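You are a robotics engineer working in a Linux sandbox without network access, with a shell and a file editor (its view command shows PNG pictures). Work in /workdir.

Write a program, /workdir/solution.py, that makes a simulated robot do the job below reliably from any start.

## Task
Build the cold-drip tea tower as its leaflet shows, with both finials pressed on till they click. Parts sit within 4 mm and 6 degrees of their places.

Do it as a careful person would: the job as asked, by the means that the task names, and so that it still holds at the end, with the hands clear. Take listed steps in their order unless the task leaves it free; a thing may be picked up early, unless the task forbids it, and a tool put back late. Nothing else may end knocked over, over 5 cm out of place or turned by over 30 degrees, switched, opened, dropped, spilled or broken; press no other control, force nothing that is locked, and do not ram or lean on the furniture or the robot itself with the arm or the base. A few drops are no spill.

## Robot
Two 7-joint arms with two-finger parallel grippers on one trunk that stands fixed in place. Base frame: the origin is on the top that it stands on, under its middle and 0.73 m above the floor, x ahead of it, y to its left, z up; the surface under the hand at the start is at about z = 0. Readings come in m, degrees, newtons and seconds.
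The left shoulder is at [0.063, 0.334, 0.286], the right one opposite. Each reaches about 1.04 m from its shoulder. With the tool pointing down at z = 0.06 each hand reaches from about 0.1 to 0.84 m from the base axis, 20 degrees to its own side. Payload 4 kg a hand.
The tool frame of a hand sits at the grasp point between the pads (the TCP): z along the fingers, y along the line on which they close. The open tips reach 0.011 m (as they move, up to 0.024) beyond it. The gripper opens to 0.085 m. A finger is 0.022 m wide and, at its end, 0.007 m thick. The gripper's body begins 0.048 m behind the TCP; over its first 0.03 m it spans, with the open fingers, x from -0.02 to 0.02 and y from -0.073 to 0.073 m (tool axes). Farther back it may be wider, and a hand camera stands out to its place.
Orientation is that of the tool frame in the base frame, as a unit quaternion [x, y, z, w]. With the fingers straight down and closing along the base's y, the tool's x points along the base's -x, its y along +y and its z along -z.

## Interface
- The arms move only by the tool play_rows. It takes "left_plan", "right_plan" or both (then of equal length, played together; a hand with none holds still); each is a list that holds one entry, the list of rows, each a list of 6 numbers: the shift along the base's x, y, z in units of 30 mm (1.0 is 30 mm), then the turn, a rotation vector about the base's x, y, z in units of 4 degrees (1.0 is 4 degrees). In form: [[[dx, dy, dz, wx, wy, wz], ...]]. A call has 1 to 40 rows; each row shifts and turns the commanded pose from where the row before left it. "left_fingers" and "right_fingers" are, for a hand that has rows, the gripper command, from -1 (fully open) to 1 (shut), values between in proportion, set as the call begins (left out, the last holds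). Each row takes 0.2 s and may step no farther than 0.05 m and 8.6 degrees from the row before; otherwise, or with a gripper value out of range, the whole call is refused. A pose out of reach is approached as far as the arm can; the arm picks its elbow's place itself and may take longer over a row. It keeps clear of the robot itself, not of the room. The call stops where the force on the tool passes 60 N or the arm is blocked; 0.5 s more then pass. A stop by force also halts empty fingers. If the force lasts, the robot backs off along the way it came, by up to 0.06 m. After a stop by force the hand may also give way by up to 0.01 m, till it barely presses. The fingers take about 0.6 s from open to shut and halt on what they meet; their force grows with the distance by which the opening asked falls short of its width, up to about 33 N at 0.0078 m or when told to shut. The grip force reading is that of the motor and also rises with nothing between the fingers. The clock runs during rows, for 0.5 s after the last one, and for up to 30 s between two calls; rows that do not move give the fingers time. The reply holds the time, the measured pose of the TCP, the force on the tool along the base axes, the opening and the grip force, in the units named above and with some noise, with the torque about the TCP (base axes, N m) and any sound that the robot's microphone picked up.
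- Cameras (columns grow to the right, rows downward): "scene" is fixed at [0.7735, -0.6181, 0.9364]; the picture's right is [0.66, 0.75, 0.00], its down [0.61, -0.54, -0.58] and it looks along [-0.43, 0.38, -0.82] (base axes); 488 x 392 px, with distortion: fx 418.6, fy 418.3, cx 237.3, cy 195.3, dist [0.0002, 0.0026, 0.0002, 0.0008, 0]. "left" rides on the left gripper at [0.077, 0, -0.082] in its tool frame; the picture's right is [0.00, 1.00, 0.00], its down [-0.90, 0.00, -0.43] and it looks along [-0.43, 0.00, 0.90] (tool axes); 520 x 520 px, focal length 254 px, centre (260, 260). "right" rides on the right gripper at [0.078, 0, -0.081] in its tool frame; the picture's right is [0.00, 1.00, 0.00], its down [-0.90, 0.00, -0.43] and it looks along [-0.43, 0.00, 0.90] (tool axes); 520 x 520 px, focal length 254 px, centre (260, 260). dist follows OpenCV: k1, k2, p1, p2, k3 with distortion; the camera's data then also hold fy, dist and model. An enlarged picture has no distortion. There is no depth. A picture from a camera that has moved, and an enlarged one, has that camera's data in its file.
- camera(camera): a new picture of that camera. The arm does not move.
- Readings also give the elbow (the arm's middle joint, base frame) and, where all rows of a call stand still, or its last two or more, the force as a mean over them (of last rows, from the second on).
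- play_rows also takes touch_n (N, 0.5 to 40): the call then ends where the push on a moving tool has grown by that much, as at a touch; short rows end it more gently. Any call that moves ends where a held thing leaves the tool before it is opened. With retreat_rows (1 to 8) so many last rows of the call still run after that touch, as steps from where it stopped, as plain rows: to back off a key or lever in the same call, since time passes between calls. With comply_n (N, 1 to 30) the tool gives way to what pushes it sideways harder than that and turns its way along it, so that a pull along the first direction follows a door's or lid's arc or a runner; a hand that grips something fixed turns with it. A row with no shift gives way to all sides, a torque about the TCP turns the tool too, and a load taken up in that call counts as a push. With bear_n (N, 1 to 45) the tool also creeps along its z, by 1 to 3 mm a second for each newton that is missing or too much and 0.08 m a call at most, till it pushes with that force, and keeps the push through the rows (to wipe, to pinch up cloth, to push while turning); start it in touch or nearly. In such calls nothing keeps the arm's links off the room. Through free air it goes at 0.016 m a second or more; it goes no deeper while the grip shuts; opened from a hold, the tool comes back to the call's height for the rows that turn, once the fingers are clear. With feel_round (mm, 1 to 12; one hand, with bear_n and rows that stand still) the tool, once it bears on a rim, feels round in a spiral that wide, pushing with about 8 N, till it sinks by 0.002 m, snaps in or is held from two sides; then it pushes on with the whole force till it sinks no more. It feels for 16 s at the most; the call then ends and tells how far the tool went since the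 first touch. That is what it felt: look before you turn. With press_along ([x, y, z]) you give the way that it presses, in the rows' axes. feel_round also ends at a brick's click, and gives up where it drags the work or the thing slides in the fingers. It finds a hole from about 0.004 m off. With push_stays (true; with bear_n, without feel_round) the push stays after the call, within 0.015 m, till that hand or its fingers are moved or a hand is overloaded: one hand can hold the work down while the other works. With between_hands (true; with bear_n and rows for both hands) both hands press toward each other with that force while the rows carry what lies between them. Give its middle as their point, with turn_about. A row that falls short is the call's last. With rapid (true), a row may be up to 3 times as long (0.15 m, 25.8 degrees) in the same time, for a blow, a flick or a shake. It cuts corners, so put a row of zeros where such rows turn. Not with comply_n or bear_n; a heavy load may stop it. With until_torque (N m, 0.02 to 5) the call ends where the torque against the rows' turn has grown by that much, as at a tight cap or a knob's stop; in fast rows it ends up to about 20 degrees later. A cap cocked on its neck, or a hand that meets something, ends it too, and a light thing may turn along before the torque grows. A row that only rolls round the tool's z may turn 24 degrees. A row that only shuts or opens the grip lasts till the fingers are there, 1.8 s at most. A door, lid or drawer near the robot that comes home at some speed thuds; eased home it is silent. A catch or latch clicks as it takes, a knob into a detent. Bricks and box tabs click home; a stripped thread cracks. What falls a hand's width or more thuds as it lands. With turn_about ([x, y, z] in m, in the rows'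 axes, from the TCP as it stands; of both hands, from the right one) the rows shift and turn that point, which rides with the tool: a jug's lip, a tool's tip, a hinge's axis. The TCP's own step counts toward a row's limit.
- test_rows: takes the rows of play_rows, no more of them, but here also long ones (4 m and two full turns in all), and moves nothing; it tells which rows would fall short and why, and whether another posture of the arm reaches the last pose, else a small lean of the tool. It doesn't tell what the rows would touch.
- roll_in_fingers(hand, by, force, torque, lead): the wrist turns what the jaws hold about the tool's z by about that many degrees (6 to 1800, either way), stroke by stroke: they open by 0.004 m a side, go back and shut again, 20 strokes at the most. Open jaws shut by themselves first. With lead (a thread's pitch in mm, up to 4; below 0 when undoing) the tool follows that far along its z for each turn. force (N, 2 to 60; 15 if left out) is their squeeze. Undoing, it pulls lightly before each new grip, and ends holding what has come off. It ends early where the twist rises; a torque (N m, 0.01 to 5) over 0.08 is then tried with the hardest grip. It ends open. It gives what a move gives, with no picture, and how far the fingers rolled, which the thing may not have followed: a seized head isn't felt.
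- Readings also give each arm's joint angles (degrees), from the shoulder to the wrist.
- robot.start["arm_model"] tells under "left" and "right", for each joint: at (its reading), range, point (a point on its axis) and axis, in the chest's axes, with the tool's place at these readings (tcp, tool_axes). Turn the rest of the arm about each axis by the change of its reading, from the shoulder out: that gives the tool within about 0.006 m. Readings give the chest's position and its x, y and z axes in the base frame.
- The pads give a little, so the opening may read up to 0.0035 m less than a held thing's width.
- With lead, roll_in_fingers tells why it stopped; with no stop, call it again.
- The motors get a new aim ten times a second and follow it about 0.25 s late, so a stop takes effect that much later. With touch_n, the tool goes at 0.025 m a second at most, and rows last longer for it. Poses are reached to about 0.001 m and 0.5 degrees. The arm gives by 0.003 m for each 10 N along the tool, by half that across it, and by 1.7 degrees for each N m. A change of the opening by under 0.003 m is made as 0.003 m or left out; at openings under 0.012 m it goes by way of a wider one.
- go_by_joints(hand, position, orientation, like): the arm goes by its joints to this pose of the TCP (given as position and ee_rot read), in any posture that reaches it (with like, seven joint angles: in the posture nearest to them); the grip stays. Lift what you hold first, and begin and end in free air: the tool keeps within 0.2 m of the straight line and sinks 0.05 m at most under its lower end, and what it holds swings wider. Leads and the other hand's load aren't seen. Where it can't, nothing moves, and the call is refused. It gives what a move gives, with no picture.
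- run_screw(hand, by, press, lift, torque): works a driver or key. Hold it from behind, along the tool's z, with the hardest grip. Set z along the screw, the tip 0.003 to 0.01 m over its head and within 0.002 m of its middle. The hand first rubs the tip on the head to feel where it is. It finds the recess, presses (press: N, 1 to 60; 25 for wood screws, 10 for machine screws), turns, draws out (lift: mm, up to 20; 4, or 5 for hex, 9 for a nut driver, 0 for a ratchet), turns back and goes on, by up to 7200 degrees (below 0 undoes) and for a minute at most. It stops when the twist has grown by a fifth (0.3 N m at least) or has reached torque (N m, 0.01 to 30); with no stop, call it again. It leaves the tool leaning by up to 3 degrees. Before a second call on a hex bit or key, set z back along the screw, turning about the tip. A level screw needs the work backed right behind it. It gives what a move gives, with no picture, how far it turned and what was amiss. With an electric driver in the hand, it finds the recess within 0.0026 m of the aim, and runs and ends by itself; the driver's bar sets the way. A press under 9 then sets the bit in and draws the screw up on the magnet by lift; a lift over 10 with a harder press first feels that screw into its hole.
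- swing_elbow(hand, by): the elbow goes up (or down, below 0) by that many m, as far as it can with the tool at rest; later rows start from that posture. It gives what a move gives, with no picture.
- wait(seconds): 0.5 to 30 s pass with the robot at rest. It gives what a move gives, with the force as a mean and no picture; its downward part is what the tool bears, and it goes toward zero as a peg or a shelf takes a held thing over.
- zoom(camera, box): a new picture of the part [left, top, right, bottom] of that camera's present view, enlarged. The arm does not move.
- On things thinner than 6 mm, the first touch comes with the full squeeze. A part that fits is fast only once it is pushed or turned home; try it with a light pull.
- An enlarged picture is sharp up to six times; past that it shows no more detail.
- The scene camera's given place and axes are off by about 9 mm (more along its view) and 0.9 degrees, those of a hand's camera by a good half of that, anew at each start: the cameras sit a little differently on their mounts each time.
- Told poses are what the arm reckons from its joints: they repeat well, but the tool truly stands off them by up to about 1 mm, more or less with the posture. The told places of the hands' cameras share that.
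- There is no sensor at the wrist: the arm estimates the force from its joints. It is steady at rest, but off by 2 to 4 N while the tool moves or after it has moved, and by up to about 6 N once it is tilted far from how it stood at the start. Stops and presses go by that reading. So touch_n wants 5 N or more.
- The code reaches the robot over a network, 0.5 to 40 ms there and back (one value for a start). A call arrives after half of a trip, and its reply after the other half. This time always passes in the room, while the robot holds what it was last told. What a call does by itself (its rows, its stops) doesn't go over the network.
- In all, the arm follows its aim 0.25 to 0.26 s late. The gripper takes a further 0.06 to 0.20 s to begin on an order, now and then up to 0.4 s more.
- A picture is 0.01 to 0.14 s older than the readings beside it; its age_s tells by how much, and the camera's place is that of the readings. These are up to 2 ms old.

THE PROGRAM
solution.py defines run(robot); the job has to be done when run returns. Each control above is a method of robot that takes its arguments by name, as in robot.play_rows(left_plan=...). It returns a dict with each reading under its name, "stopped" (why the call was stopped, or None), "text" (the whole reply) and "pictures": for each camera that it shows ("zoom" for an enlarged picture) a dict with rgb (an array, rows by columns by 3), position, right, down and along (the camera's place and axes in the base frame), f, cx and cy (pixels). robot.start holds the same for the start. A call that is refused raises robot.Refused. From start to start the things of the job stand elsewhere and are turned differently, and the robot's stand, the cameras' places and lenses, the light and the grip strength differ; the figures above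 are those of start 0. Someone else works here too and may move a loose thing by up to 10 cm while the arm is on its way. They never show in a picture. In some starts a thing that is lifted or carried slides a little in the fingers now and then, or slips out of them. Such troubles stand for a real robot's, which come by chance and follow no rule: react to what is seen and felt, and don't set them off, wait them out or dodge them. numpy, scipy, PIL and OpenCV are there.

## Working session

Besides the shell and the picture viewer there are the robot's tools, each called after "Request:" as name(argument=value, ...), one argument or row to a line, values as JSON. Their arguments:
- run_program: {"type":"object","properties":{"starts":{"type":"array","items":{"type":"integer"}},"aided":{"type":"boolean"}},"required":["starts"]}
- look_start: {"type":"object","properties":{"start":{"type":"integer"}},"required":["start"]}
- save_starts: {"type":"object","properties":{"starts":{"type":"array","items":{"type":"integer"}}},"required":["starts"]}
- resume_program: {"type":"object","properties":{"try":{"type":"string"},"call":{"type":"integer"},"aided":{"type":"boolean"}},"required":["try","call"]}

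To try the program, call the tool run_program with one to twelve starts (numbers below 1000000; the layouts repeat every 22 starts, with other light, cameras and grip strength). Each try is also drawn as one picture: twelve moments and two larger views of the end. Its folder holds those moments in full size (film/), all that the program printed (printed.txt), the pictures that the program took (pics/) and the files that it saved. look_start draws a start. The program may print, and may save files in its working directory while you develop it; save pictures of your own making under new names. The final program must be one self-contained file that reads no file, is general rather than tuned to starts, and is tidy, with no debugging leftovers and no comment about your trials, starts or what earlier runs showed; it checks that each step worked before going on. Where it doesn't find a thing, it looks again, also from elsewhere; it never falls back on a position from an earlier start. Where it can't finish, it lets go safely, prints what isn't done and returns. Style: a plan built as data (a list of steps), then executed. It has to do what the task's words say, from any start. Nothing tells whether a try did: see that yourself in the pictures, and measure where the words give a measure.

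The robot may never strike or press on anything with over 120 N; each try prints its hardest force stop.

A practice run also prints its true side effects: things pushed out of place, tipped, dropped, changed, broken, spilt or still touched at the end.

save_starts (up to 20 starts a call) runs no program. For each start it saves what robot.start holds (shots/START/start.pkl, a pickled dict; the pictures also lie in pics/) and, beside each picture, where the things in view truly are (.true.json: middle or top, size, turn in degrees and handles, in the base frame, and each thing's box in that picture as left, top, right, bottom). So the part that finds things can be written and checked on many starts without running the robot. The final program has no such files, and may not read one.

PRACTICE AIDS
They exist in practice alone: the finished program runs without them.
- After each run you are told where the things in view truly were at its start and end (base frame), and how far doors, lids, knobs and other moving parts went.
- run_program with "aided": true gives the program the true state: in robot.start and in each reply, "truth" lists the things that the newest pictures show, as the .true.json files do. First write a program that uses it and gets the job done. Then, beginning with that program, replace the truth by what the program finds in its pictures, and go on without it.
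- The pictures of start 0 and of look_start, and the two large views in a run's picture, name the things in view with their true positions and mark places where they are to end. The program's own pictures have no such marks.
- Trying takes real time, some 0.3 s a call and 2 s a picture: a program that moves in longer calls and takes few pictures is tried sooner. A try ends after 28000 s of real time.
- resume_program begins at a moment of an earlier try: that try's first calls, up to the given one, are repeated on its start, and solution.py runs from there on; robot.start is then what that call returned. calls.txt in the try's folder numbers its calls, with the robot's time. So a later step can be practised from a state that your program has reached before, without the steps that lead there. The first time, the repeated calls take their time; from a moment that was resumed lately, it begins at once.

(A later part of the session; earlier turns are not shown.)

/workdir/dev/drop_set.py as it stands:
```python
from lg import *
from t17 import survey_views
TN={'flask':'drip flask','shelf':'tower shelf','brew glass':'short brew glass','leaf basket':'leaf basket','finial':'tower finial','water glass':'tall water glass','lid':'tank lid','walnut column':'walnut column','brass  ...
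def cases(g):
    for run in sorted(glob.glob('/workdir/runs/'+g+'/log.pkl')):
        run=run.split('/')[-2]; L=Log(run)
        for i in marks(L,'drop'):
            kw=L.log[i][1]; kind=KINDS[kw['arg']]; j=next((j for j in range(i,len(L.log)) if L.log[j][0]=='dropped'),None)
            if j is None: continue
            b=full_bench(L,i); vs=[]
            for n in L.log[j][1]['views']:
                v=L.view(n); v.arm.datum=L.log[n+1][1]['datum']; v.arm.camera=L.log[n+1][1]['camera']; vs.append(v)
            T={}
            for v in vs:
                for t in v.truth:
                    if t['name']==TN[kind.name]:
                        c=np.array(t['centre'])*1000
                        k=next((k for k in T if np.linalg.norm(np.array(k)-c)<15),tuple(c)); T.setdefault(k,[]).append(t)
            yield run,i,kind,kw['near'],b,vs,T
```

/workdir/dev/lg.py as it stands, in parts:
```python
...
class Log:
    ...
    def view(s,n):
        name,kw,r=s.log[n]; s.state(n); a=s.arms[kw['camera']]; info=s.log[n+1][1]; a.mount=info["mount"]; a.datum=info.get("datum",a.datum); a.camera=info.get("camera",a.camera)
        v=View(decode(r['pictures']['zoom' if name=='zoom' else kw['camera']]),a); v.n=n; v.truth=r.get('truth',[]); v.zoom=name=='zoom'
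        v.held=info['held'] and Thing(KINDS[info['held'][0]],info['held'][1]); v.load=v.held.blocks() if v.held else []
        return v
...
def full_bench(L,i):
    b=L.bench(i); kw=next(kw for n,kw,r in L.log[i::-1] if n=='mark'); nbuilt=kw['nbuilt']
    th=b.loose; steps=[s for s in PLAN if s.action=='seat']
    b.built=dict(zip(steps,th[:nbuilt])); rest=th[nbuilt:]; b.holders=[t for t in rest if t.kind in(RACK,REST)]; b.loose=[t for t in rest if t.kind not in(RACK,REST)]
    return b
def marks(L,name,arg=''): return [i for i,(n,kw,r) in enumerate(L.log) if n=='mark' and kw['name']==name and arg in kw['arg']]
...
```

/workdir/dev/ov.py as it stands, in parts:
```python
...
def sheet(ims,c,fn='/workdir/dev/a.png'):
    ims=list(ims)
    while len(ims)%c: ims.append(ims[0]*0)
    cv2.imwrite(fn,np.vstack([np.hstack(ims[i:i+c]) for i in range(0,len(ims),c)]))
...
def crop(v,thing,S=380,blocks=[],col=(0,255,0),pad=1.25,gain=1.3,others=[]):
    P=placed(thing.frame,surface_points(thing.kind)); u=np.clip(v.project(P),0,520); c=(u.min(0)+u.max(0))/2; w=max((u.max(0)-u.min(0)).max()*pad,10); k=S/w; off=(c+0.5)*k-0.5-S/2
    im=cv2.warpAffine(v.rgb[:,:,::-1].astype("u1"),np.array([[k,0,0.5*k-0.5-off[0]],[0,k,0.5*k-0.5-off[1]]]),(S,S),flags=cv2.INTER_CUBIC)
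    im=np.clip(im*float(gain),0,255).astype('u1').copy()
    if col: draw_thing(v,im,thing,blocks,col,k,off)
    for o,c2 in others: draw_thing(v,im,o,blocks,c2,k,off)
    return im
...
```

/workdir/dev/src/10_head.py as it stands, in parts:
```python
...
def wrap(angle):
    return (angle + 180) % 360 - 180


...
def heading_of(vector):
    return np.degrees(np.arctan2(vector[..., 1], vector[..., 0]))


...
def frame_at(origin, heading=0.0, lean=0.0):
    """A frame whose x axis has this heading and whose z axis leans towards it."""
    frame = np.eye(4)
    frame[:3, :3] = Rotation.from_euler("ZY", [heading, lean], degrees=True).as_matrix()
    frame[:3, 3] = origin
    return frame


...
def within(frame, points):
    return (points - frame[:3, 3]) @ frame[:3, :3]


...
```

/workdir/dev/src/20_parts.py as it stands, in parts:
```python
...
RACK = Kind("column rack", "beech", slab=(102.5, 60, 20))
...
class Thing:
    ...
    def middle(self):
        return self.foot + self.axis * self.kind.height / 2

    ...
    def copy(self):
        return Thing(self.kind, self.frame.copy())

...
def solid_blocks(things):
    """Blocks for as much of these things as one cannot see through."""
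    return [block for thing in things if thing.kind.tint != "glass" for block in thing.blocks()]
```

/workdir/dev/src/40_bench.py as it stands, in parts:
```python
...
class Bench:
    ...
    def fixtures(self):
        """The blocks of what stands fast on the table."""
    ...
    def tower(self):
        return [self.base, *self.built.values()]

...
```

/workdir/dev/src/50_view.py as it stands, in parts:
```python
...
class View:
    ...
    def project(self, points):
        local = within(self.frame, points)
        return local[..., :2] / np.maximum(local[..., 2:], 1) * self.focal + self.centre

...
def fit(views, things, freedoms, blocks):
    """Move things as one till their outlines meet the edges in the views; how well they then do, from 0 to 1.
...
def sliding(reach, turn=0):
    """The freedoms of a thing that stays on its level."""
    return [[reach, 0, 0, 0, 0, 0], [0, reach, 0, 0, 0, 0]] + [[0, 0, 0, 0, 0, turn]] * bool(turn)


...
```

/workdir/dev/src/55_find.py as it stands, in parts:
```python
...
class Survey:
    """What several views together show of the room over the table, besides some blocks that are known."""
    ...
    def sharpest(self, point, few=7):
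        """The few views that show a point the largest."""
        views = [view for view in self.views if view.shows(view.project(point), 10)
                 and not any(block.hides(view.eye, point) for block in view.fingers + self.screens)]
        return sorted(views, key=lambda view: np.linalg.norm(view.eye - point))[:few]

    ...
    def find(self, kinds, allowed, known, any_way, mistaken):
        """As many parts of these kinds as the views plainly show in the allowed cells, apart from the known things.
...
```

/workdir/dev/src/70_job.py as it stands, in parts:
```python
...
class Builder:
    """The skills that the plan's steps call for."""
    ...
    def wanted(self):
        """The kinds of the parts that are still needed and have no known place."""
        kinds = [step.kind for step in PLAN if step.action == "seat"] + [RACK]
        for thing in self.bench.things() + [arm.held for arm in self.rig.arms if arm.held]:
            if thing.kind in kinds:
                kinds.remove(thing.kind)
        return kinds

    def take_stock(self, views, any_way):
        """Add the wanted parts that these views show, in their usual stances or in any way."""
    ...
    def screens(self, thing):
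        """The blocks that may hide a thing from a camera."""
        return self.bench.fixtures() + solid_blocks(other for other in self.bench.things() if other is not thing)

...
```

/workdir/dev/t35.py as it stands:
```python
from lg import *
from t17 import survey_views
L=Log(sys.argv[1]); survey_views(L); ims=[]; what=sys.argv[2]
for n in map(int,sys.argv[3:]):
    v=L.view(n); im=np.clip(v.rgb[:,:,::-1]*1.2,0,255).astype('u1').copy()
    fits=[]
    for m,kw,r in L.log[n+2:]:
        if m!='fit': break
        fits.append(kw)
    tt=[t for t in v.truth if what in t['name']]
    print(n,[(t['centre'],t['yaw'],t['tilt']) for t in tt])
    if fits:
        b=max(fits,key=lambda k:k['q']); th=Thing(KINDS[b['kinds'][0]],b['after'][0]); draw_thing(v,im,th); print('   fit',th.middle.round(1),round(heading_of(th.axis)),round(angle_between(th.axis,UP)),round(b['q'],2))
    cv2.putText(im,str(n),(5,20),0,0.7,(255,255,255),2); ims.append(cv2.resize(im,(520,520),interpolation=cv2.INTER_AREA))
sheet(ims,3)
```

View /workdir/dev/a.png

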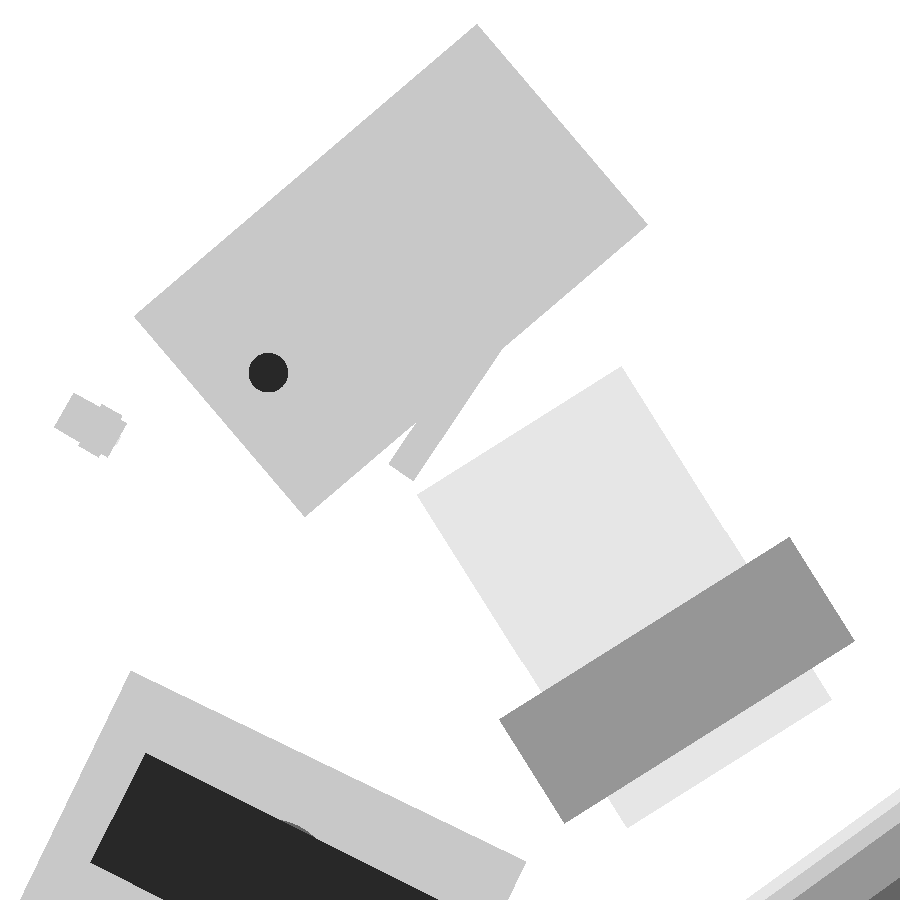

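```bash
cd /workdir/dev; python lg.py 026_start26 850 966 | grep -v "   fit" | cut -c1-170; python - <<'E'
from lg import *
L=Log('026_start26')
for i in range(965,900,-1):
    r=L.log[i][2]
    if isinstance(r,dict) and r.get('truth'):
        for t in r['truth']:
            if 'rack' in t['name'] or 'brass' in t['name'] or 'rest' in t['name']: print(i,t)
        break
E
```

```text
851 play r 1  t634 [ 548.5 -205.   158.7   60.3   -0.1] o34.3 f [ 0.  1. -1.] q3 2  
852 play r 15 {'touch_n': 8} t638 [ 548.6 -205.3   86.2   59.9   -0.2] o34.3 f [-0.  2.  1.] q3 2  
853 zoom right [176, 241, 356, 421]
856 play r 1  t638 [ 548.8 -205.3   86.6   59.9   -0.2] o34.3 f [-0.  2.  0.] q3 2  
857 play r 1 {'fingers': 1.0} t640 [ 548.9 -205.3   86.7   59.9   -0.1] o16.0 f [-0.  2.  1.] q3 2  
858 play r 8  t642 [ 548.2 -206.   158.6   59.9   -0.1] o0.0 f [-1.  1. -1.] q3 1 stopped in row 8 (right hand): the held thing left 
859 wait r 0 {'seconds': 1} t643 [ 548.2 -206.   158.6   59.9   -0.2] o0.0 f [-1.  1. -1.] q3 1  
860 !! {'text': 'the brass column is not where it was', 'where': ['seat', 'fetch', '_pick', 'pick', 'rise', 'slide', 'arrive', 'check_hold']}
861 ## recover the brass column is not where it was
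862 play r 13 {'touch_n': 15} t646 [ 548.1 -205.9  218.4   59.9   -0.2] o0.0 f [ 0.  0. -1.] q3 1  
863 ## search 
864 play r 18 {'fingers': -1.0} t651 [ 586.2 -273.3  253.9  -60.7   30. ] o84.7 f [ 1.  0. -1.] q3 22  
865 camera right 
867 play r 13 {'fingers': -1.0} t654 [ 426.5 -236.9  233.3   14.1  -15.4] o84.7 f [-2.  1. -0.] q3 13  
868 camera right 
870 play r 4 {'fingers': -1.0} t656 [ 490.  -221.1  277.9   14.1    0.2] o84.7 f [-1.  1. -0.] q3 14  
871 camera right 
873 play r 12 {'fingers': -1.0} t659 [ 549.2 -128.6  253.9   89.2   30.2] o84.7 f [-0. -0. -0.] q3 4  
874 camera right 
892 ## seat panel 5: seat the brass column (second)
893 ## pick 
894 play r 20 {'fingers': 0.2} t670 [ 552.1 -196.2  161.2  -44.3    0.3] o33.7 f [-0.  1. -0.] q3 27  
895 zoom right [206, 200, 316, 310]
901 camera right 
903 play r 1 {'touch_n': 8} t671 [ 550.4 -195.2  155.5  -44.    -1.8] o33.7 f [-1.  2.  0.] q3 28  
904 zoom right [212, 209, 311, 308]
907 play r 1  t672 [ 550.6 -195.1  156.8  -44.    -1.9] o33.7 f [-1.  1.  0.] q3 28  
908 play r 15 {'touch_n': 8} t676 [ 550.2 -195.8   84.5  -44.    -1.8] o33.7 f [-0.  0. -0.] q3 25  
909 zoom right [163, 236, 349, 422]
912 play r 1  t676 [ 551.3 -195.7   85.7  -44.    -1.9] o33.7 f [-1.  1. -0.] q3 25  
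913 play r 1 {'fingers': 1.0} t678 [ 550.9 -196.2   86.2  -44.1   -1.8] o16.0 f [-3. -0.  1.] q3 25  
914 play r 8  t680 [ 551.  -195.6  158.2  -44.1   -1.8] o16.0 f [ 0.  1. -1.] q3 27  
915 play r 1  t680 [ 552.  -195.8  157.4  -44.1   -1.8] o16.0 f [-1.  1. -0.] q3 27  
916 play r 1 {'fingers': 0.46} t682 [ 552.8 -195.7  157.5  -44.1   -1.8] o22.8 f [-1.  1. -0.] q3 27  
917 wait r 0 {'seconds': 1} t683 [ 552.8 -195.7  157.6  -44.1   -1.8] o22.8 f [-1.  1. -0.] q3 27  
918 play r 1 {'fingers': 1.0} t684 [ 552.8 -195.7  157.5  -44.1   -1.8] o0.0 f [-1.  1. -0.] q3 27  
919 !! {'text': 'the brass column is not where it was', 'where': ['seat', 'fetch', '_pick', 'check_hold']}
920 ## recover the brass column is not where it was
921 play r 12 {'touch_n': 15} t687 [ 552.1 -195.9  218.1  -44.1   -1.9] o0.0 f [ 0.  1. -1.] q3 30  
922 ## search 
923 go_b r 0  t689 [ 552.  -196.3  218.   -44.1   -2.1] o0.0 f [-1.  2. -2.] q3 2  
924 play r 6 {'fingers': -1.0} t691 [ 592.6 -262.7  254.   -59.7   30. ] o85.3 f [-1. -0. -1.] q3 -2  
925 camera right 
927 play r 13 {'fingers': -1.0} t695 [ 433.1 -230.3  233.5   14.9  -15.1] o85.3 f [-1.  0. -1.] q3 -13  
928 camera right 
930 play r 4 {'fingers': -1.0} t696 [ 495.4 -212.7  277.4   14.9    0.1] o85.3 f [-1.  1. -2.] q3 -13  
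931 camera right 
933 play r 12 {'fingers': -1.0} t699 [ 554.3 -119.9  253.7   90.    30.2] o85.3 f [-1.  1.  0.] q3 -21  
934 camera right 
964 ## seat panel 5: seat the brass column (second)
965 ## shift 
934 {'name': 'brass column', 'centre': [0.275, -0.189, 0.18], 'size': [0.016, 0.016, 0.106], 'yaw': -154.0, 'tilt': 0, 'foot_top_z': [0.127, 0.233]}
934 {'name': 'brass column', 'centre': [0.498, -0.216, 0.008], 'size': [0.016, 0.016, 0.106], 'yaw': -124.0, 'tilt': 90, 'foot_top_z': [-0.003, 0.019]}
934 {'name': 'column rack', 'centre': [0.585, -0.184, 0.033], 'size': [0.205, 0.12, 0.065], 'yaw': 130.0, 'tilt': 0, 'foot_top_z': [0.0, 0.065]}
```

```bash
cd /workdir/dev; python - <<'E'
from lg import *
L=Log('026_start26'); ims=[]
for n in (925,928,931,934):
    v=L.view(n); p=v.project(np.array([520,-210,8.])); x,y=p.astype(int); im=v.rgb[max(y-110,0):y+110,max(x-110,0):x+110,::-1]
    ims.append(cv2.resize(np.ascontiguousarray(im),(660,660),interpolation=cv2.INTER_CUBIC))
sheet(ims,2)
E
```

```text
(no output)
```

View /workdir/dev/a.png

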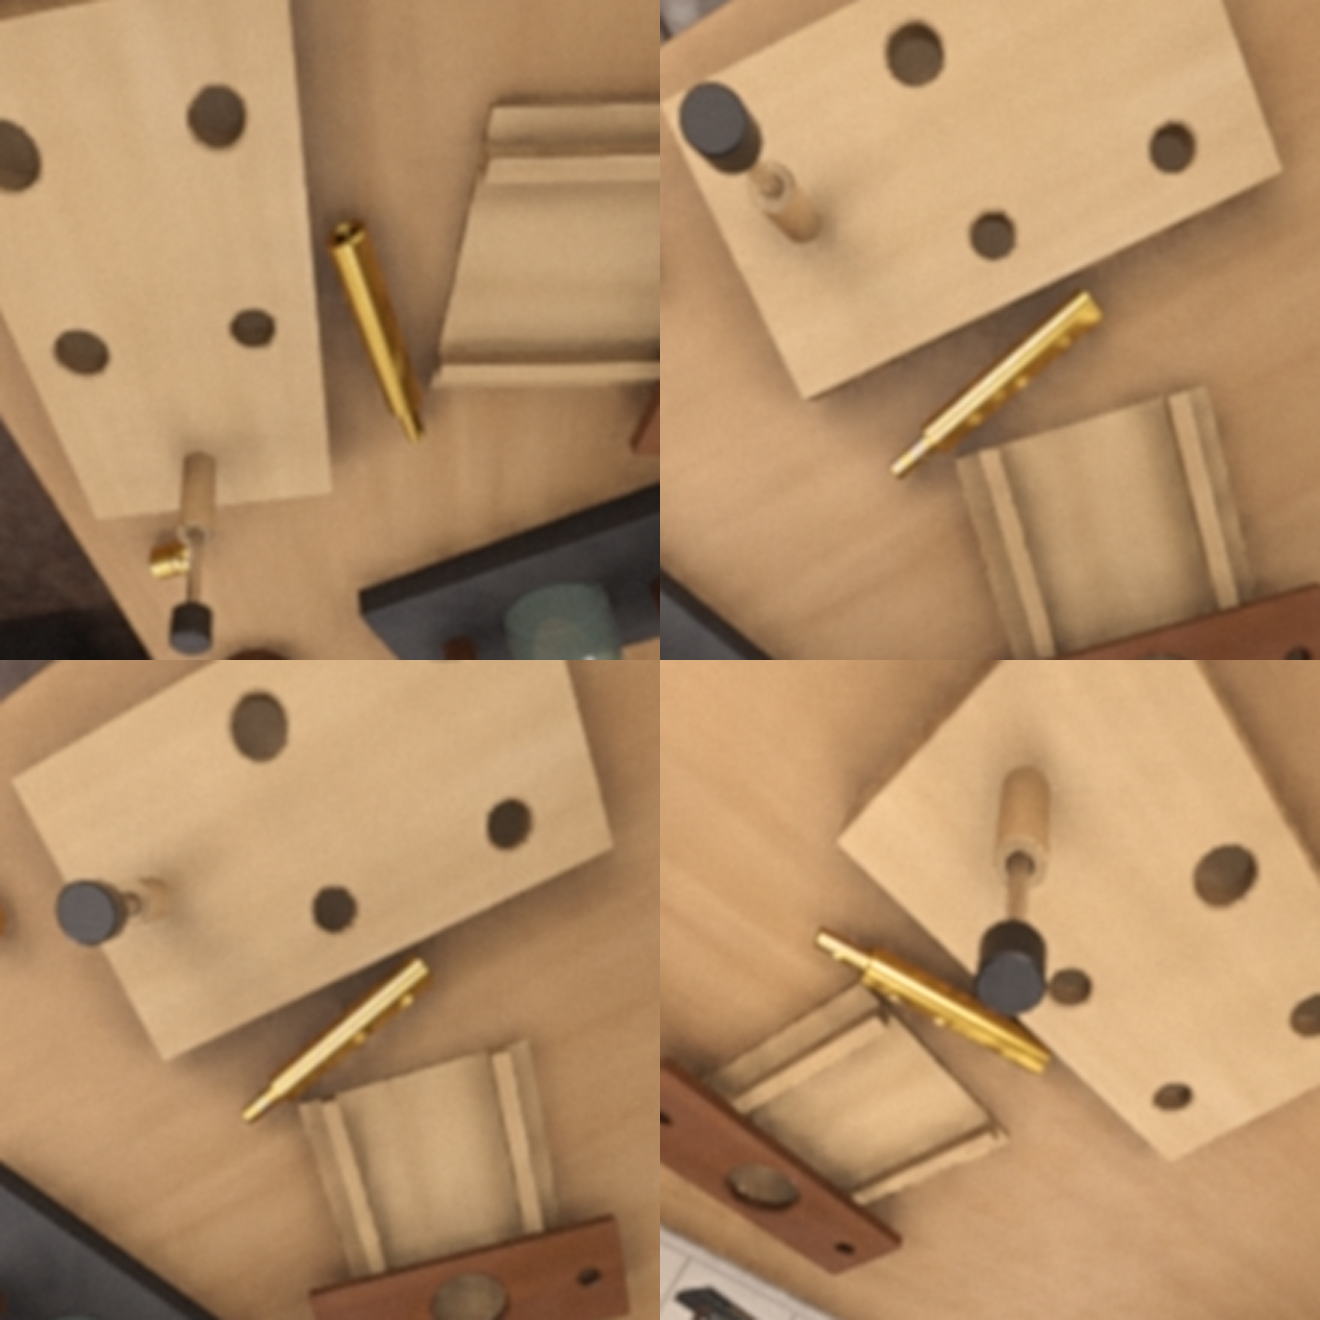

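```bash
cd /workdir/dev; cat t36.py; cat ov.py | head -40; sed -n 1,40p t17.py
```

```text
from drop_set import *
ims=[]
only=sys.argv[2:]
for run,i,kind,near,b,vs,T in cases(sys.argv[1]):
    if only and kind.name.split()[0] not in only: continue
    if not only and kind in (SHELF,LID): continue
    ts=sorted(T.values(),key=lambda ts:np.linalg.norm(np.array(ts[0]['centre'][:2])*1000-near[:2]))
    allT=[t for v in vs[-1:] for t in v.truth]
    stand=[o for o in b.loose if o.foot[2]!=0 and o.kind not in RODS and o.kind not in (SHELF,FINIAL)]
    if kind in RODS: b.loose=[o for o in b.loose if o.kind not in RODS or not o.tumbled]
    B=Builder.__new__(Builder); B.bench=b; B.wanted=lambda:[kind]; n=len(b.loose); t0=time.time()
    B.take_stock(vs,True); new=b.loose[n:]
    if not new: print(run[-2:],i,'%-13s'%kind.name,'NOT FOUND',[(t[-1]['centre'],t[-1]['tilt']) for t in ts]); continue
    x=new[0]; tt=min(ts,key=lambda t:np.linalg.norm(np.array(t[-1]['centre'])*1000-x.middle),default=None)
    if tt is None: print(run[-2:],i,kind.name,'FALSE',x.middle); continue
    t=tt[-1]; c=np.array(t['centre'])*1000; s=Survey([],[],B.screens(x)); s.views=vs; q=fit(s.sharpest(x.middle),[x.copy()],sliding(0.5),s.screens)
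    print(run[-2:],i,'%-13s'%kind.name,'tilt',t['tilt'],'moving' if tt[0]['centre']!=t['centre'] else '','| q %.2f'%q,(x.middle-c).round(1),'lean %.0f'%x.lean,'T'*x.tumbled,'%.1fs'%(time.time()-t0))
    ims.append(crop(s.sharpest(x.middle)[0] if s.sharpest(x.middle) else vs[0],x,S=260,gain=1.1,pad=1.5))
sheet(ims[:36],6)
import sys,glob,pickle,json,time; sys.path.insert(0,'/workdir/dev')
from layouts import *
def corners(b):
    if b.round: P=np.vstack([circle(b.half[0],z,count=32) for z in (-b.half[2],b.half[2])])
    else: P=np.array(list(itertools.product(*[(-h,h) for h in b.half])))
    return placed(b.frame,P)
def draw_blocks(v,im,blocks,col=(0,255,0),k=1):
    for b in blocks:
        P=corners(b); P=P[within(v.frame,P)[:,2]>3]
        if len(P)<3: continue
        uv=np.clip((v.project(P)+0.5)*k-0.5,-3000,3000)
        cv2.polylines(im,[cv2.convexHull((uv*16).astype(np.int32))],True,col,1,cv2.LINE_AA,4)
def old_view(name,st,mount):
    d=pickle.load(open(name+'.pkl','rb')); h='left' if 'left_position' in d['tool'] else 'right'
    a=Arm(h,st); a.read(d['tool']); a.mount=mount; d['rgb']=cv2.imread(name+'.png')[:,:,::-1]; v=View(d,a); v.truth=d['truth']; return v
def sheet(ims,c,fn='/workdir/dev/a.png'):
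    ims=list(ims)
    while len(ims)%c: ims.append(ims[0]*0)
    cv2.imwrite(fn,np.vstack([np.hstack(ims[i:i+c]) for i in range(0,len(ims),c)]))
ALL=dict(NAMES); ALL.update({'column rack':RACK,'shelf rest':REST})
def decode(p): return {**p,'rgb':cv2.imdecode(p['rgb'],1)}
def true_things(T):
    out=[]
    for t in T:
        if t['name'] in ALL:
            k=ALL[t['name']]; c=np.array(t['centre'])*1000.
            f=frame_at(c,t['yaw']+180,t['tilt']) if t['tilt']>30 else frame_at(c,t['yaw'])
            f[:3,3]=c-f[:3,2]*k.height/2
            if k in (RACK,REST): f[2,3]=0
            th=Thing(k,f)
            if not any(o.kind is k and np.linalg.norm(o.foot-th.foot)<8 for o in out): out.append(th)
    return out
def load(run):
    st,log=pickle.load(open(glob.glob(f'/workdir/runs/{run}/log.pkl')[0],'rb'))
    arms={h:Arm(h,st) for h in ('left','right')}; views=[]; T=list(st.get('truth',[])); phase='survey'
    for name,kw,r in log:
        if name=='calib': phase='calib'
        if not isinstance(r,dict): continue
        for a in arms.values():
            if a.name+'_position' in r: a.read(r)
from lg import *
def true_leaflet(L):
    for r in [L.st]+[r for _,_,r in L.log if isinstance(r,dict)]:
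        for t in r.get('truth',[]):
            if t['name']=='leaflet': return Thing(LEAFLET,frame_at(np.array(t['centre'])*1000,t['yaw']+90,-60)),t
def survey_views(L):
    end=marks(L,'seat')[0]; vs=[L.view(kw['n']) for n,kw,r in L.log[:end] if n=='view']; b=full_bench(L,end)
    for a in b.arms: match_readings(a,[v for v in vs if v.arm is a and not v.zoom])
    return [v for v in vs if not v.zoom],b
if __name__=='__main__':
  ims=[]
  for run in sorted(glob.glob('/workdir/runs/0[12][890]_*/log.pkl')):
    run=run.split('/')[-2]; L=Log(run); tl,t=true_leaflet(L); kw=L.log[marks(L,'seat')[0]][1]
    print(run,vec(np.linalg.inv(tl.frame)@kw['leaflet']).round(1),t.get('size'),t['tilt'])
    if run=='020_start23':
        vs,b=survey_views(L)
        for v in vs[:12]:
            im=v.rgb[:,:,::-1].copy(); draw_thing(v,im,tl); draw_thing(v,im,b.leaflet,col=(0,0,255)); ims.append(cv2.resize(im,(380,380),interpolation=cv2.INTER_AREA))
  sheet(ims,4)
```

```bash
cd /workdir/dev; cat drop_set.py; cat layouts.py | head -20; timeout 550 python t36.py '026*' walnut brass drip
```

```text
from lg import *
from t17 import survey_views
TN={'flask':'drip flask','shelf':'tower shelf','brew glass':'short brew glass','leaf basket':'leaf basket','finial':'tower finial','water glass':'tall water glass','lid':'tank lid','walnut column':'walnut column','brass column':'brass column','drip needle':'drip needle'}
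def cases(g):
    for run in sorted(glob.glob('/workdir/runs/'+g+'/log.pkl')):
        run=run.split('/')[-2]; L=Log(run)
        for i in marks(L,'drop'):
            kw=L.log[i][1]; kind=KINDS[kw['arg']]; j=next((j for j in range(i,len(L.log)) if L.log[j][0]=='dropped'),None)
            if j is None: continue
            b=full_bench(L,i); vs=[]
            for n in L.log[j][1]['views']:
                v=L.view(n); v.arm.datum=L.log[n+1][1]['datum']; v.arm.camera=L.log[n+1][1]['camera']; vs.append(v)
            T={}
            for v in vs:
                for t in v.truth:
                    if t['name']==TN[kind.name]:
                        c=np.array(t['centre'])*1000
                        k=next((k for k in T if np.linalg.norm(np.array(k)-c)<15),tuple(c)); T.setdefault(k,[]).append(t)
            yield run,i,kind,kw['near'],b,vs,T
import json,pickle,glob,numpy as np,time
src=''.join(open(f).read() for f in sorted(glob.glob('/workdir/dev/src/[1-7]*.py')))
exec(compile(src,'src','exec'))
NAMES={'tower base':BASE,'drip flask':FLASK,'walnut column':WALNUT,'brass column':BRASS,'tower shelf':SHELF,'short brew glass':BREW,'leaf basket':BASKET,'tall water glass':WATER,'tank lid':LID,'drip needle':NEEDLE,'tower finial':FINIAL}
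def thing_of(t):
    k=NAMES[t['name']]; c=np.array(t['centre'])*1000.
    f=frame_at(c,t['yaw']+180,t['tilt']) if t['tilt']>30 else frame_at(c,t['yaw'])
    f[:3,3]=c-f[:3,2]*k.height/2
    return Thing(k,f)
def truth_of(s):
    th={}
    for c in ['scene','left','right']:
        for t in json.load(open(f'/workdir/shots/{s}/pics/000_{c}.true.json'))['things']:
            th[(t['name'],tuple(t['centre']))]=t
    return list(th.values())
def holders_of(loose):
    n=[t for t in loose if t.kind is NEEDLE][0]; cols=[t for t in loose if t.kind in (WALNUT,BRASS)]
    h=heading_of(n.frame[:3,0]); c=n.foot*[1,1,0]-level(h)*73
    sh=[t for t in loose if t.kind is SHELF]
    return [Thing(RACK,frame_at(c,h)),Thing(REST,frame_at((sh[0].foot+sh[1].foot)/2*[1,1,0],heading_of(sh[0].frame[:3,0])))]Traceback (most recent call last):
  File "/workdir/dev/t36.py", line 19, in <module>
    sheet(ims[:36],6)
    ~~~~~^^^^^^^^^^^^
  File "/workdir/dev/ov.py", line 19, in sheet
    cv2.imwrite(fn,np.vstack([np.hstack(ims[i:i+c]) for i in range(0,len(ims),c)]))
                   ~~~~~~~~~^^^^^^^^^^^^^^^^^^^^^^^^^^^^^^^^^^^^^^^^^^^^^^^^^^^^^^
    return _nx.concatenate(arrs, 0, dtype=dtype, casting=casting)
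           ~~~~~~~~~~~~~~~^^^^^^^^^^^^^^^^^^^^^^^^^^^^^^^^^^^^^^^
ValueError: need at least one array to concatenate
```

```bash
cd /workdir/dev; cat > t38.py <<'E'
# offline re-run of every search after a loss: t38.py GLOB [entry ...]
from lg import *
from drop_set import TN
ims=[]; only=[int(a) for a in sys.argv[2:]]
for run in sorted(glob.glob('/workdir/runs/'+sys.argv[1]+'/log.pkl')):
    run=run.split('/')[-2]; L=Log(run)
    for i in marks(L,'search')[1:]:
        if only and i not in only: continue
        j=next((j for j in range(i+1,len(L.log)) if L.log[j][0]=='mark'),len(L.log))
        ns=[kw['n'] for n,kw,r in L.log[i:j] if n=='view'][:4]
        if not ns: continue
        b=full_bench(L,i); vs=[L.view(n) for n in ns]
        B=Builder.__new__(Builder); B.bench=b; B.rig=type('R',(),dict(arms=b.arms)); n=len(b.loose); want=B.wanted(); t0=time.time()
        if only:
            f0=fit_loose
            def spy(views,thing,*a,**k):
                m=thing.middle; q=f0(views,thing,*a,**k); print('   cand',thing.kind.name,m.round(0),'->',thing.middle.round(0),round(heading_of(thing.axis)),round(thing.lean),'q %.2f'%q); return q
            Survey.find.__globals__['fit_loose']=spy
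        B.take_stock(vs,True); new=b.loose[n:]
        if not new: print(run[-8:],i,[k.name for k in want],'NOT FOUND'); continue
        for x in new:
            T=[t for v in vs for t in v.truth if t['name']==TN[x.kind.name]][::-1]
            if not T: print(run,i,x.kind.name,'FALSE',x.middle.round(0)); continue
            t=min(T,key=lambda t:np.linalg.norm(np.array(t['centre'])*1000-x.middle)); c=np.array(t['centre'])*1000
            s=Survey([],[],B.screens(x)); s.views=vs; q=fit(s.sharpest(x.middle),[x.copy()],sliding(0.5),s.screens)
            print(run[-8:],i,'%-13s'%x.kind.name,'tilt',t['tilt'],'| q %.2f'%q,(x.middle-c).round(1),'lean %.0f'%x.lean,'T'*x.tumbled,'%.1fs'%(time.time()-t0))
            if x.lean>10: ims.append(crop(s.sharpest(x.middle)[0] if s.sharpest(x.middle) else vs[0],x,S=260,gain=1.1,pad=1.5))
if ims: sheet(ims[:36],6)
E
timeout 550 python t38.py '026*'; python t38.py 026_start26 922
```

```text
_start22 123 flask         tilt 0 | q 0.47 [0.4 0.4 0. ] lean 0  2.9s
_start22 163 flask         tilt 0 | q 0.51 [0.5 2.6 0. ] lean 0  2.8s
_start22 272 walnut column tilt 0 | q 0.72 [ 0.9  0.5 -0.5] lean 0  5.0s
_start22 392 ['walnut column'] NOT FOUND
_start24 117 flask         tilt 0 | q 0.47 [-0.9  0.9  0. ] lean 0  3.0s
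_start24 158 flask         tilt 90 | q 0.48 [-0.  -0.4  0. ] lean 90  3.0s
_start24 293 walnut column tilt 49 | q 0.45 [-756.3 -239.8  -48. ] lean 90  6.7s
_start24 335 walnut column tilt 49 | q 0.61 [-18.7   0.1 -18.3] lean 131 T 7.7s
_start24 964 walnut column tilt 90 | q 0.73 [0.6 1.1 0. ] lean 90  8.0s
_start26 144 flask         tilt 0 | q 0.40 [-0.7 -0.9  0. ] lean 0  3.1s
_start26 252 walnut column tilt 0 | q 0.57 [-0.3 -0.4 -0.5] lean 0  5.4s
_start26 372 walnut column tilt 0 | q 0.62 [-1.4  1.2 -3.5] lean 2 T 5.3s
_start26 551 brew glass    tilt 90 | q 0.44 [-2.4 -0.9  0. ] lean 90  3.0s
_start26 650 leaf basket   tilt 82 | q 0.55 [-1.4 -0.4 -0.1] lean 83  2.5s
_start26 749 brass column  tilt 0 | q 0.60 [-0.2 -0.   0. ] lean 0  5.4s
_start26 863 brass column  tilt 10 | q 0.63 [-1.1  0.3 -1.4] lean 10 T 5.1s
_start26 922 brass column  tilt 90 | q 0.00 [33.9 -7.   0. ] lean 90  7.6s
_start28 135 flask         tilt 0 | q 0.45 [ 0.1 -0.5  0. ] lean 0  2.8s
_start28 243 walnut column tilt 0 | q 0.62 [ 0.6 -0.2 -0.5] lean 0  5.1s
_start28 368 walnut column tilt 0 | q 0.62 [ 0.1 -0.3 -0.5] lean 0  5.3s
_start28 545 brew glass    tilt 90 | q 0.47 [-0.4 -0.6  0. ] lean 90  2.8s
_start28 799 leaf basket   tilt 0 | q 0.68 [-0.1  1.  -0.5] lean 0  2.4s
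_start28 825 leaf basket   tilt 0 | q 0.67 [ 0.   0.  -0.5] lean 0  2.4s
_start28 917 brass column  tilt 0 | q 0.61 [ 0.  -0.1  0. ] lean 0  5.7s
_start28 1035 brass column  tilt 0 | q 0.61 [-0.  -0.3  0. ] lean 0  5.8s
_start28 1448 finial        tilt 84 | q 0.65 [ 0.9  1.1 -0.4] lean 86  2.3s
_start28 1644 water glass   tilt 0 | q 0.53 [ 0.5 -0.3  0. ] lean 0  3.2s
_start28 1790 drip needle   tilt 1 | q 0.55 [ 1.  -0.7  0. ] lean 0  4.7s
   cand brass column [ 520. -236.   59.] -> [ 528. -229.   59.] 0 0 q 0.27
   cand brass column [ 536. -120.   59.] -> [ 538. -128.   59.] 0 0 q 0.48
   cand brass column [ 520. -236.   53.] -> [ 528. -229.   53.] 0 0 q 0.29
   cand brass column [ 536. -124.   53.] -> [ 538. -128.   53.] 0 0 q 0.49
   cand brass column [ 496. -216.    8.] -> [ 501. -210.    8.] 145 90 q 0.44
   cand brass column [ 524. -232.    8.] -> [ 532. -223.    8.] -34 90 q 0.64
   cand brass column [ 468. -196.    8.] -> [ 460. -201.    8.] 144 90 q 0.29
   cand brass column [ 560. -244.    8.] -> [ 560. -244.    8.] -12 90 q 0.00
   cand brass column [ 496. -217.   10.] -> [ 501. -210.   11.] 145 93 q 0.48
   cand brass column [ 499. -218.   10.] -> [ 519. -222.   12.] -34 86 q 0.52
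   cand brass column [ 500. -217.   12.] -> [ 519. -222.   12.] -34 86 q 0.52
   cand brass column [ 497. -216.   10.] -> [ 493. -224.   14.] 146 88 q 0.40
_start26 922 brass column  tilt 90 | q 0.00 [33.9 -7.   0. ] lean 90  8.5s
```

```bash
cd /workdir/dev; cat > t39.py <<'E'
from lg import *
ims=[]
for run in sorted(glob.glob('/workdir/runs/02[2-6]*/log.pkl')):
    run=run.split('/')[-2]; L=Log(run); m=marks(L,'seat')
    if not m: continue
    b=full_bench(L,m[0]); T=[t for _,_,r in L.log[:m[0]] if isinstance(r,dict) for t in r.get('truth',[]) if t['name']=='column rack']
    r=[t for t in b.holders if t.kind is RACK]
    if not r or not T: print(run,'no rack'); continue
    t=T[-1]; f=frame_at(np.array(t['centre'])*[1000,1000,0],t['yaw']); e=within(f,r[0].foot)
    out=f'{run} {e[:2].round(1)} {wrap(2*(r[0].heading-t["yaw"]))/2:.1f}'
    for i in marks(L,'search')[1:]:
        j=next((j for j in range(i+1,len(L.log)) if L.log[j][0]=='mark'),len(L.log)); ns=[kw['n'] for n,kw,r_ in L.log[i:j] if n=='view'][:4]
        vs=[L.view(n) for n in ns]; x=r[0].copy(); bb=full_bench(L,i); q=fit(vs,[x],sliding(8,3),bb.fixtures()+solid_blocks(bb.tower()+bb.loose))
        out+=f' | q{q:.2f} {within(f,x.foot)[:2].round(0)}'
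    print(out)
E
timeout 570 python t39.py
```

```text
022_start29 [-0.2  0.1] 0.2 | q0.00 [-0.  0.] | q0.60 [-1.  2.]
022_start31 [-0.2 -0.8] -0.1 | q0.76 [ 1. -1.]
022_start35 [-1.6  1. ] -0.4 | q0.76 [2. 0.]
022_start36 [ 0.3 -1.3] 0.5
022_start38 [1.5 0.2] 0.3 | q0.69 [ 3. -0.]
022_start43 [-1.1  0.6] 0.4 | q0.85 [-3.  1.] | q0.90 [-3.  2.]
023_start37 [ 1.1 -0.5] 0.5 | q0.86 [ 3. -1.] | q0.00 [ 1. -1.]
023_start39 [ 0.3 -1.8] 1.0 | q0.57 [4. 0.] | q0.79 [-1. -3.] | q0.80 [ 2. -1.]
023_start40 [-0.6 -0.1] -0.1
023_start49 [-0.3 -0.6] 0.4 | q0.00 [-0. -1.] | q0.00 [-0. -1.] | q0.00 [-0. -1.] | q0.00 [-0. -1.]
023_start50 [ 0.9 -0.2] -0.3 | q0.00 [ 1. -0.]
023_start52 [-0.6  1.2] -0.1 | q0.00 [-1.  1.] | q0.00 [-1.  1.]
024_start39 [ 0.2 -2. ] 0.6 | q0.86 [-1. -3.] | q0.87 [-1. -3.] | q0.85 [-1. -3.] | q0.84 [-1. -3.] | q0.85 [-1. -3.] | q0.84 [-1. -3.] | q0.87 [-1. -3.] | q0.87 [-1. -3.] | q0.87 [-1. -3.]
024_start41 [-0.2 -0.4] 0.8
024_start42 [-1.2  0.7] -0.1 | q0.89 [ 1. -0.] | q0.90 [ 1. -0.] | q0.89 [ 1. -0.] | q0.89 [ 1. -0.] | q0.90 [ 1. -0.] | q0.89 [ 1. -0.] | q0.89 [ 1. -0.] | q0.87 [ 1. -0.] | q0.91 [-2.  1.] | q0.65 [0. 0.]
024_start49 [ 0.6 -0.5] 0.3 | q0.70 [ 1. -2.] | q0.00 [ 1. -0.] | q0.00 [ 1. -0.] | q0.00 [ 1. -0.] | q0.00 [ 1. -0.]
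024_start51 [ 0.4 -0.4] 0.3
024_start56 [-0.4 -1.1] 0.1 | q0.00 [-0. -1.] | q0.61 [ 6. -0.] | q0.60 [ 4. -0.] | q0.61 [5. 0.] | q0.62 [ 5. -0.] | q0.61 [ 6. -0.] | q0.62 [ 6. -0.] | q0.61 [ 5. -0.] | q0.62 [ 5. -0.]
026_start22 [ 0.2 -1.5] 0.1 | q0.77 [-1. -2.] | q0.68 [-0. -1.] | q0.80 [-0. -2.] | q0.70 [-0. -1.] | q0.00 [ 0. -2.] | q0.00 [ 0. -2.] | q0.00 [ 0. -2.] | q0.00 [ 0. -2.] | q0.00 [ 0. -2.] | q0.00 [ 0. -2.] | q0.00 [ 0. -2.] | q0.00 [ 0. -2.] | q0.00 [ 0. -2.] | q0.00 [ 0. -2.]
026_start24 [-1.3 -1.2] 0.4 | q0.88 [ 1. -1.] | q0.91 [ 2. -2.] | q0.57 [-0. -1.] | q0.56 [-0. -2.] | q0.74 [-0.  2.]
026_start26 [0.2 0.1] 0.4 | q0.68 [3. 2.] | q0.76 [0. 0.] | q0.72 [0. 0.] | q0.86 [3. 2.] | q0.81 [1. 1.] | q0.64 [-0.  0.] | q0.69 [0. 0.] | q0.70 [ 1. -7.] | q0.00 [0. 0.] | q0.00 [0. 0.] | q0.00 [0. 0.] | q0.00 [0. 0.] | q0.00 [0. 0.] | q0.00 [0. 0.] | q0.00 [0. 0.] | q0.00 [0. 0.] | q0.00 [0. 0.]
026_start28 [-0.6  0.5] -0.3 | q0.78 [1. 0.] | q0.76 [-0.  0.] | q0.80 [-0.  0.] | q0.66 [1. 1.] | q0.00 [-1.  1.] | q0.87 [2. 0.] | q0.82 [ 1. -1.] | q0.79 [-0.  0.] | q0.77 [-0.  0.] | q0.83 [2. 0.] | q0.81 [-0.  2.] | q0.72 [-0.  0.]
```

```bash
cd /workdir/dev; python - <<'E'
from lg import *
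for run in sorted(glob.glob('/workdir/runs/02[2-6]*/log.pkl')):
    run=run.split('/')[-2]; L=Log(run); last={}
    for i,(n,kw,r) in enumerate(L.log):
        if isinstance(r,dict):
            for t in r.get('truth',[]):
                if t['name'] in('column rack','shelf rest','tower base'):
                    c=np.array(t['centre'])*1000
                    if t['name'] in last and np.linalg.norm(c-last[t['name']])>2.5: print(run,i,t['name'],last[t['name']],c)
                    last[t['name']]=c
E
```

```text
026_start26 913 column rack [ 580. -189.   33.] [ 585. -184.   33.]
```

```bash
cd /workdir/dev; python t35.py 026_start26 "brass" 853 895 904 909; python lg.py 026_start26 893 914 | cut -c1-170;  python - <<'E'
from lg import *
L=Log('026_start26')
for i,(n,kw,r) in enumerate(L.log):
    if isinstance(r,dict) and 840<i<930:
        for t in r.get('truth',[]):
            if t['name'] in('column rack',): print(i,n,t['centre'],t['yaw'],r.get('time'))
E
```

```text
853 [([0.275, -0.189, 0.18], -154.0, 0), ([0.549, -0.206, 0.059], 130.0, 0)]
   fit [ 548.6 -205.4   59. ] 0 0 0.85
895 [([0.275, -0.189, 0.18], -154.0, 0), ([0.552, -0.198, 0.06], 124.0, 10)]
   fit [ 550.7 -198.    55.9] 78 12 0.91
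904 [([0.275, -0.189, 0.18], -154.0, 0), ([0.552, -0.198, 0.06], 124.0, 10)]
   fit [ 550.8 -197.3   57. ] 74 11 0.91
909 [([0.275, -0.189, 0.18], -154.0, 0), ([0.552, -0.198, 0.06], 124.0, 10)]
   fit [ 551.2 -197.9   58.3] 75 11 0.89
893 ## pick 
894 play r 20 {'fingers': 0.2} t670 [ 552.1 -196.2  161.2  -44.3    0.3] o33.7 f [-0.  1. -0.] q3 27  
895 zoom right [206, 200, 316, 310]
897    fit fit_tumbled brass column 1 q 0.91 [ 1.9 -0.5 11.5] [-2.5  1.6  0. ]
898    fit fit_tumbled brass column 1 q 0.90 [-0.  -0.8 -1.7] [-1.3  1.   0. ]
899    fit fit_tumbled brass column 1 q 0.58 [ 1.2 -0.6  6.1] [-3.4  2.2  0. ]
900    fit fit_tumbled brass column 1 q 0.91 [ 0.1 -0.2  0.1] [-0.  0. -0.]
901 camera right 
903 play r 1 {'touch_n': 8} t671 [ 550.4 -195.2  155.5  -44.    -1.8] o33.7 f [-1.  2.  0.] q3 28  
904 zoom right [212, 209, 311, 308]
906    fit fit_tumbled brass column 1 q 0.91 [ 0.5 -0.1  0.3] [-0.2  0.1  0. ]
907 play r 1  t672 [ 550.6 -195.1  156.8  -44.    -1.9] o33.7 f [-1.  1.  0.] q3 28  
908 play r 15 {'touch_n': 8} t676 [ 550.2 -195.8   84.5  -44.    -1.8] o33.7 f [-0.  0. -0.] q3 25  
909 zoom right [163, 236, 349, 422]
911    fit fit_tumbled brass column 1 q 0.89 [ 0.5 -0.6  1.3] [-0.  -0.1  0. ]
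912 play r 1  t676 [ 551.3 -195.7   85.7  -44.    -1.9] o33.7 f [-1.  1. -0.] q3 25  
913 play r 1 {'fingers': 1.0} t678 [ 550.9 -196.2   86.2  -44.1   -1.8] o16.0 f [-3. -0.  1.] q3 25  
841 zoom [0.58, -0.189, 0.033] 130.0 None
844 camera [0.58, -0.189, 0.033] 130.0 None
847 play_rows [0.58, -0.189, 0.033] 130.0 633.4
848 zoom [0.58, -0.189, 0.033] 130.0 None
851 play_rows [0.58, -0.189, 0.033] 130.0 634.2
852 play_rows [0.58, -0.189, 0.033] 130.0 637.7
853 zoom [0.58, -0.189, 0.033] 130.0 None
856 play_rows [0.58, -0.189, 0.033] 130.0 638.5
857 play_rows [0.58, -0.189, 0.033] 130.0 639.7
858 play_rows [0.58, -0.189, 0.033] 130.0 641.7
859 wait [0.58, -0.189, 0.033] 130.0 643.2
862 play_rows [0.58, -0.189, 0.033] 130.0 646.3
864 play_rows [0.58, -0.189, 0.033] 130.0 651.1
865 camera [0.58, -0.189, 0.033] 130.0 None
870 play_rows [0.58, -0.189, 0.033] 130.0 655.8
871 camera [0.58, -0.189, 0.033] 130.0 None
873 play_rows [0.58, -0.189, 0.033] 130.0 659.0
874 camera [0.58, -0.189, 0.033] 130.0 None
894 play_rows [0.58, -0.189, 0.033] 130.0 670.0
895 zoom [0.58, -0.189, 0.033] 130.0 None
901 camera [0.58, -0.189, 0.033] 130.0 None
903 play_rows [0.58, -0.189, 0.033] 130.0 671.1
904 zoom [0.58, -0.189, 0.033] 130.0 None
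907 play_rows [0.58, -0.189, 0.033] 130.0 672.0
908 play_rows [0.58, -0.189, 0.033] 130.0 675.5
909 zoom [0.58, -0.189, 0.033] 130.0 None
912 play_rows [0.58, -0.189, 0.033] 130.0 676.4
913 play_rows [0.585, -0.184, 0.033] 130.0 677.5
914 play_rows [0.585, -0.184, 0.033] 130.0 679.7
915 play_rows [0.585, -0.184, 0.033] 130.0 680.4
916 play_rows [0.585, -0.184, 0.033] 130.0 681.8
917 wait [0.585, -0.184, 0.033] 130.0 683.3
918 play_rows [0.585, -0.184, 0.033] 130.0 684.5
921 play_rows [0.585, -0.184, 0.033] 130.0 687.4
923 go_by_joints [0.585, -0.184, 0.033] 130.0 689.4
924 play_rows [0.585, -0.184, 0.033] 130.0 691.2
925 camera [0.585, -0.184, 0.033] 130.0 None
```

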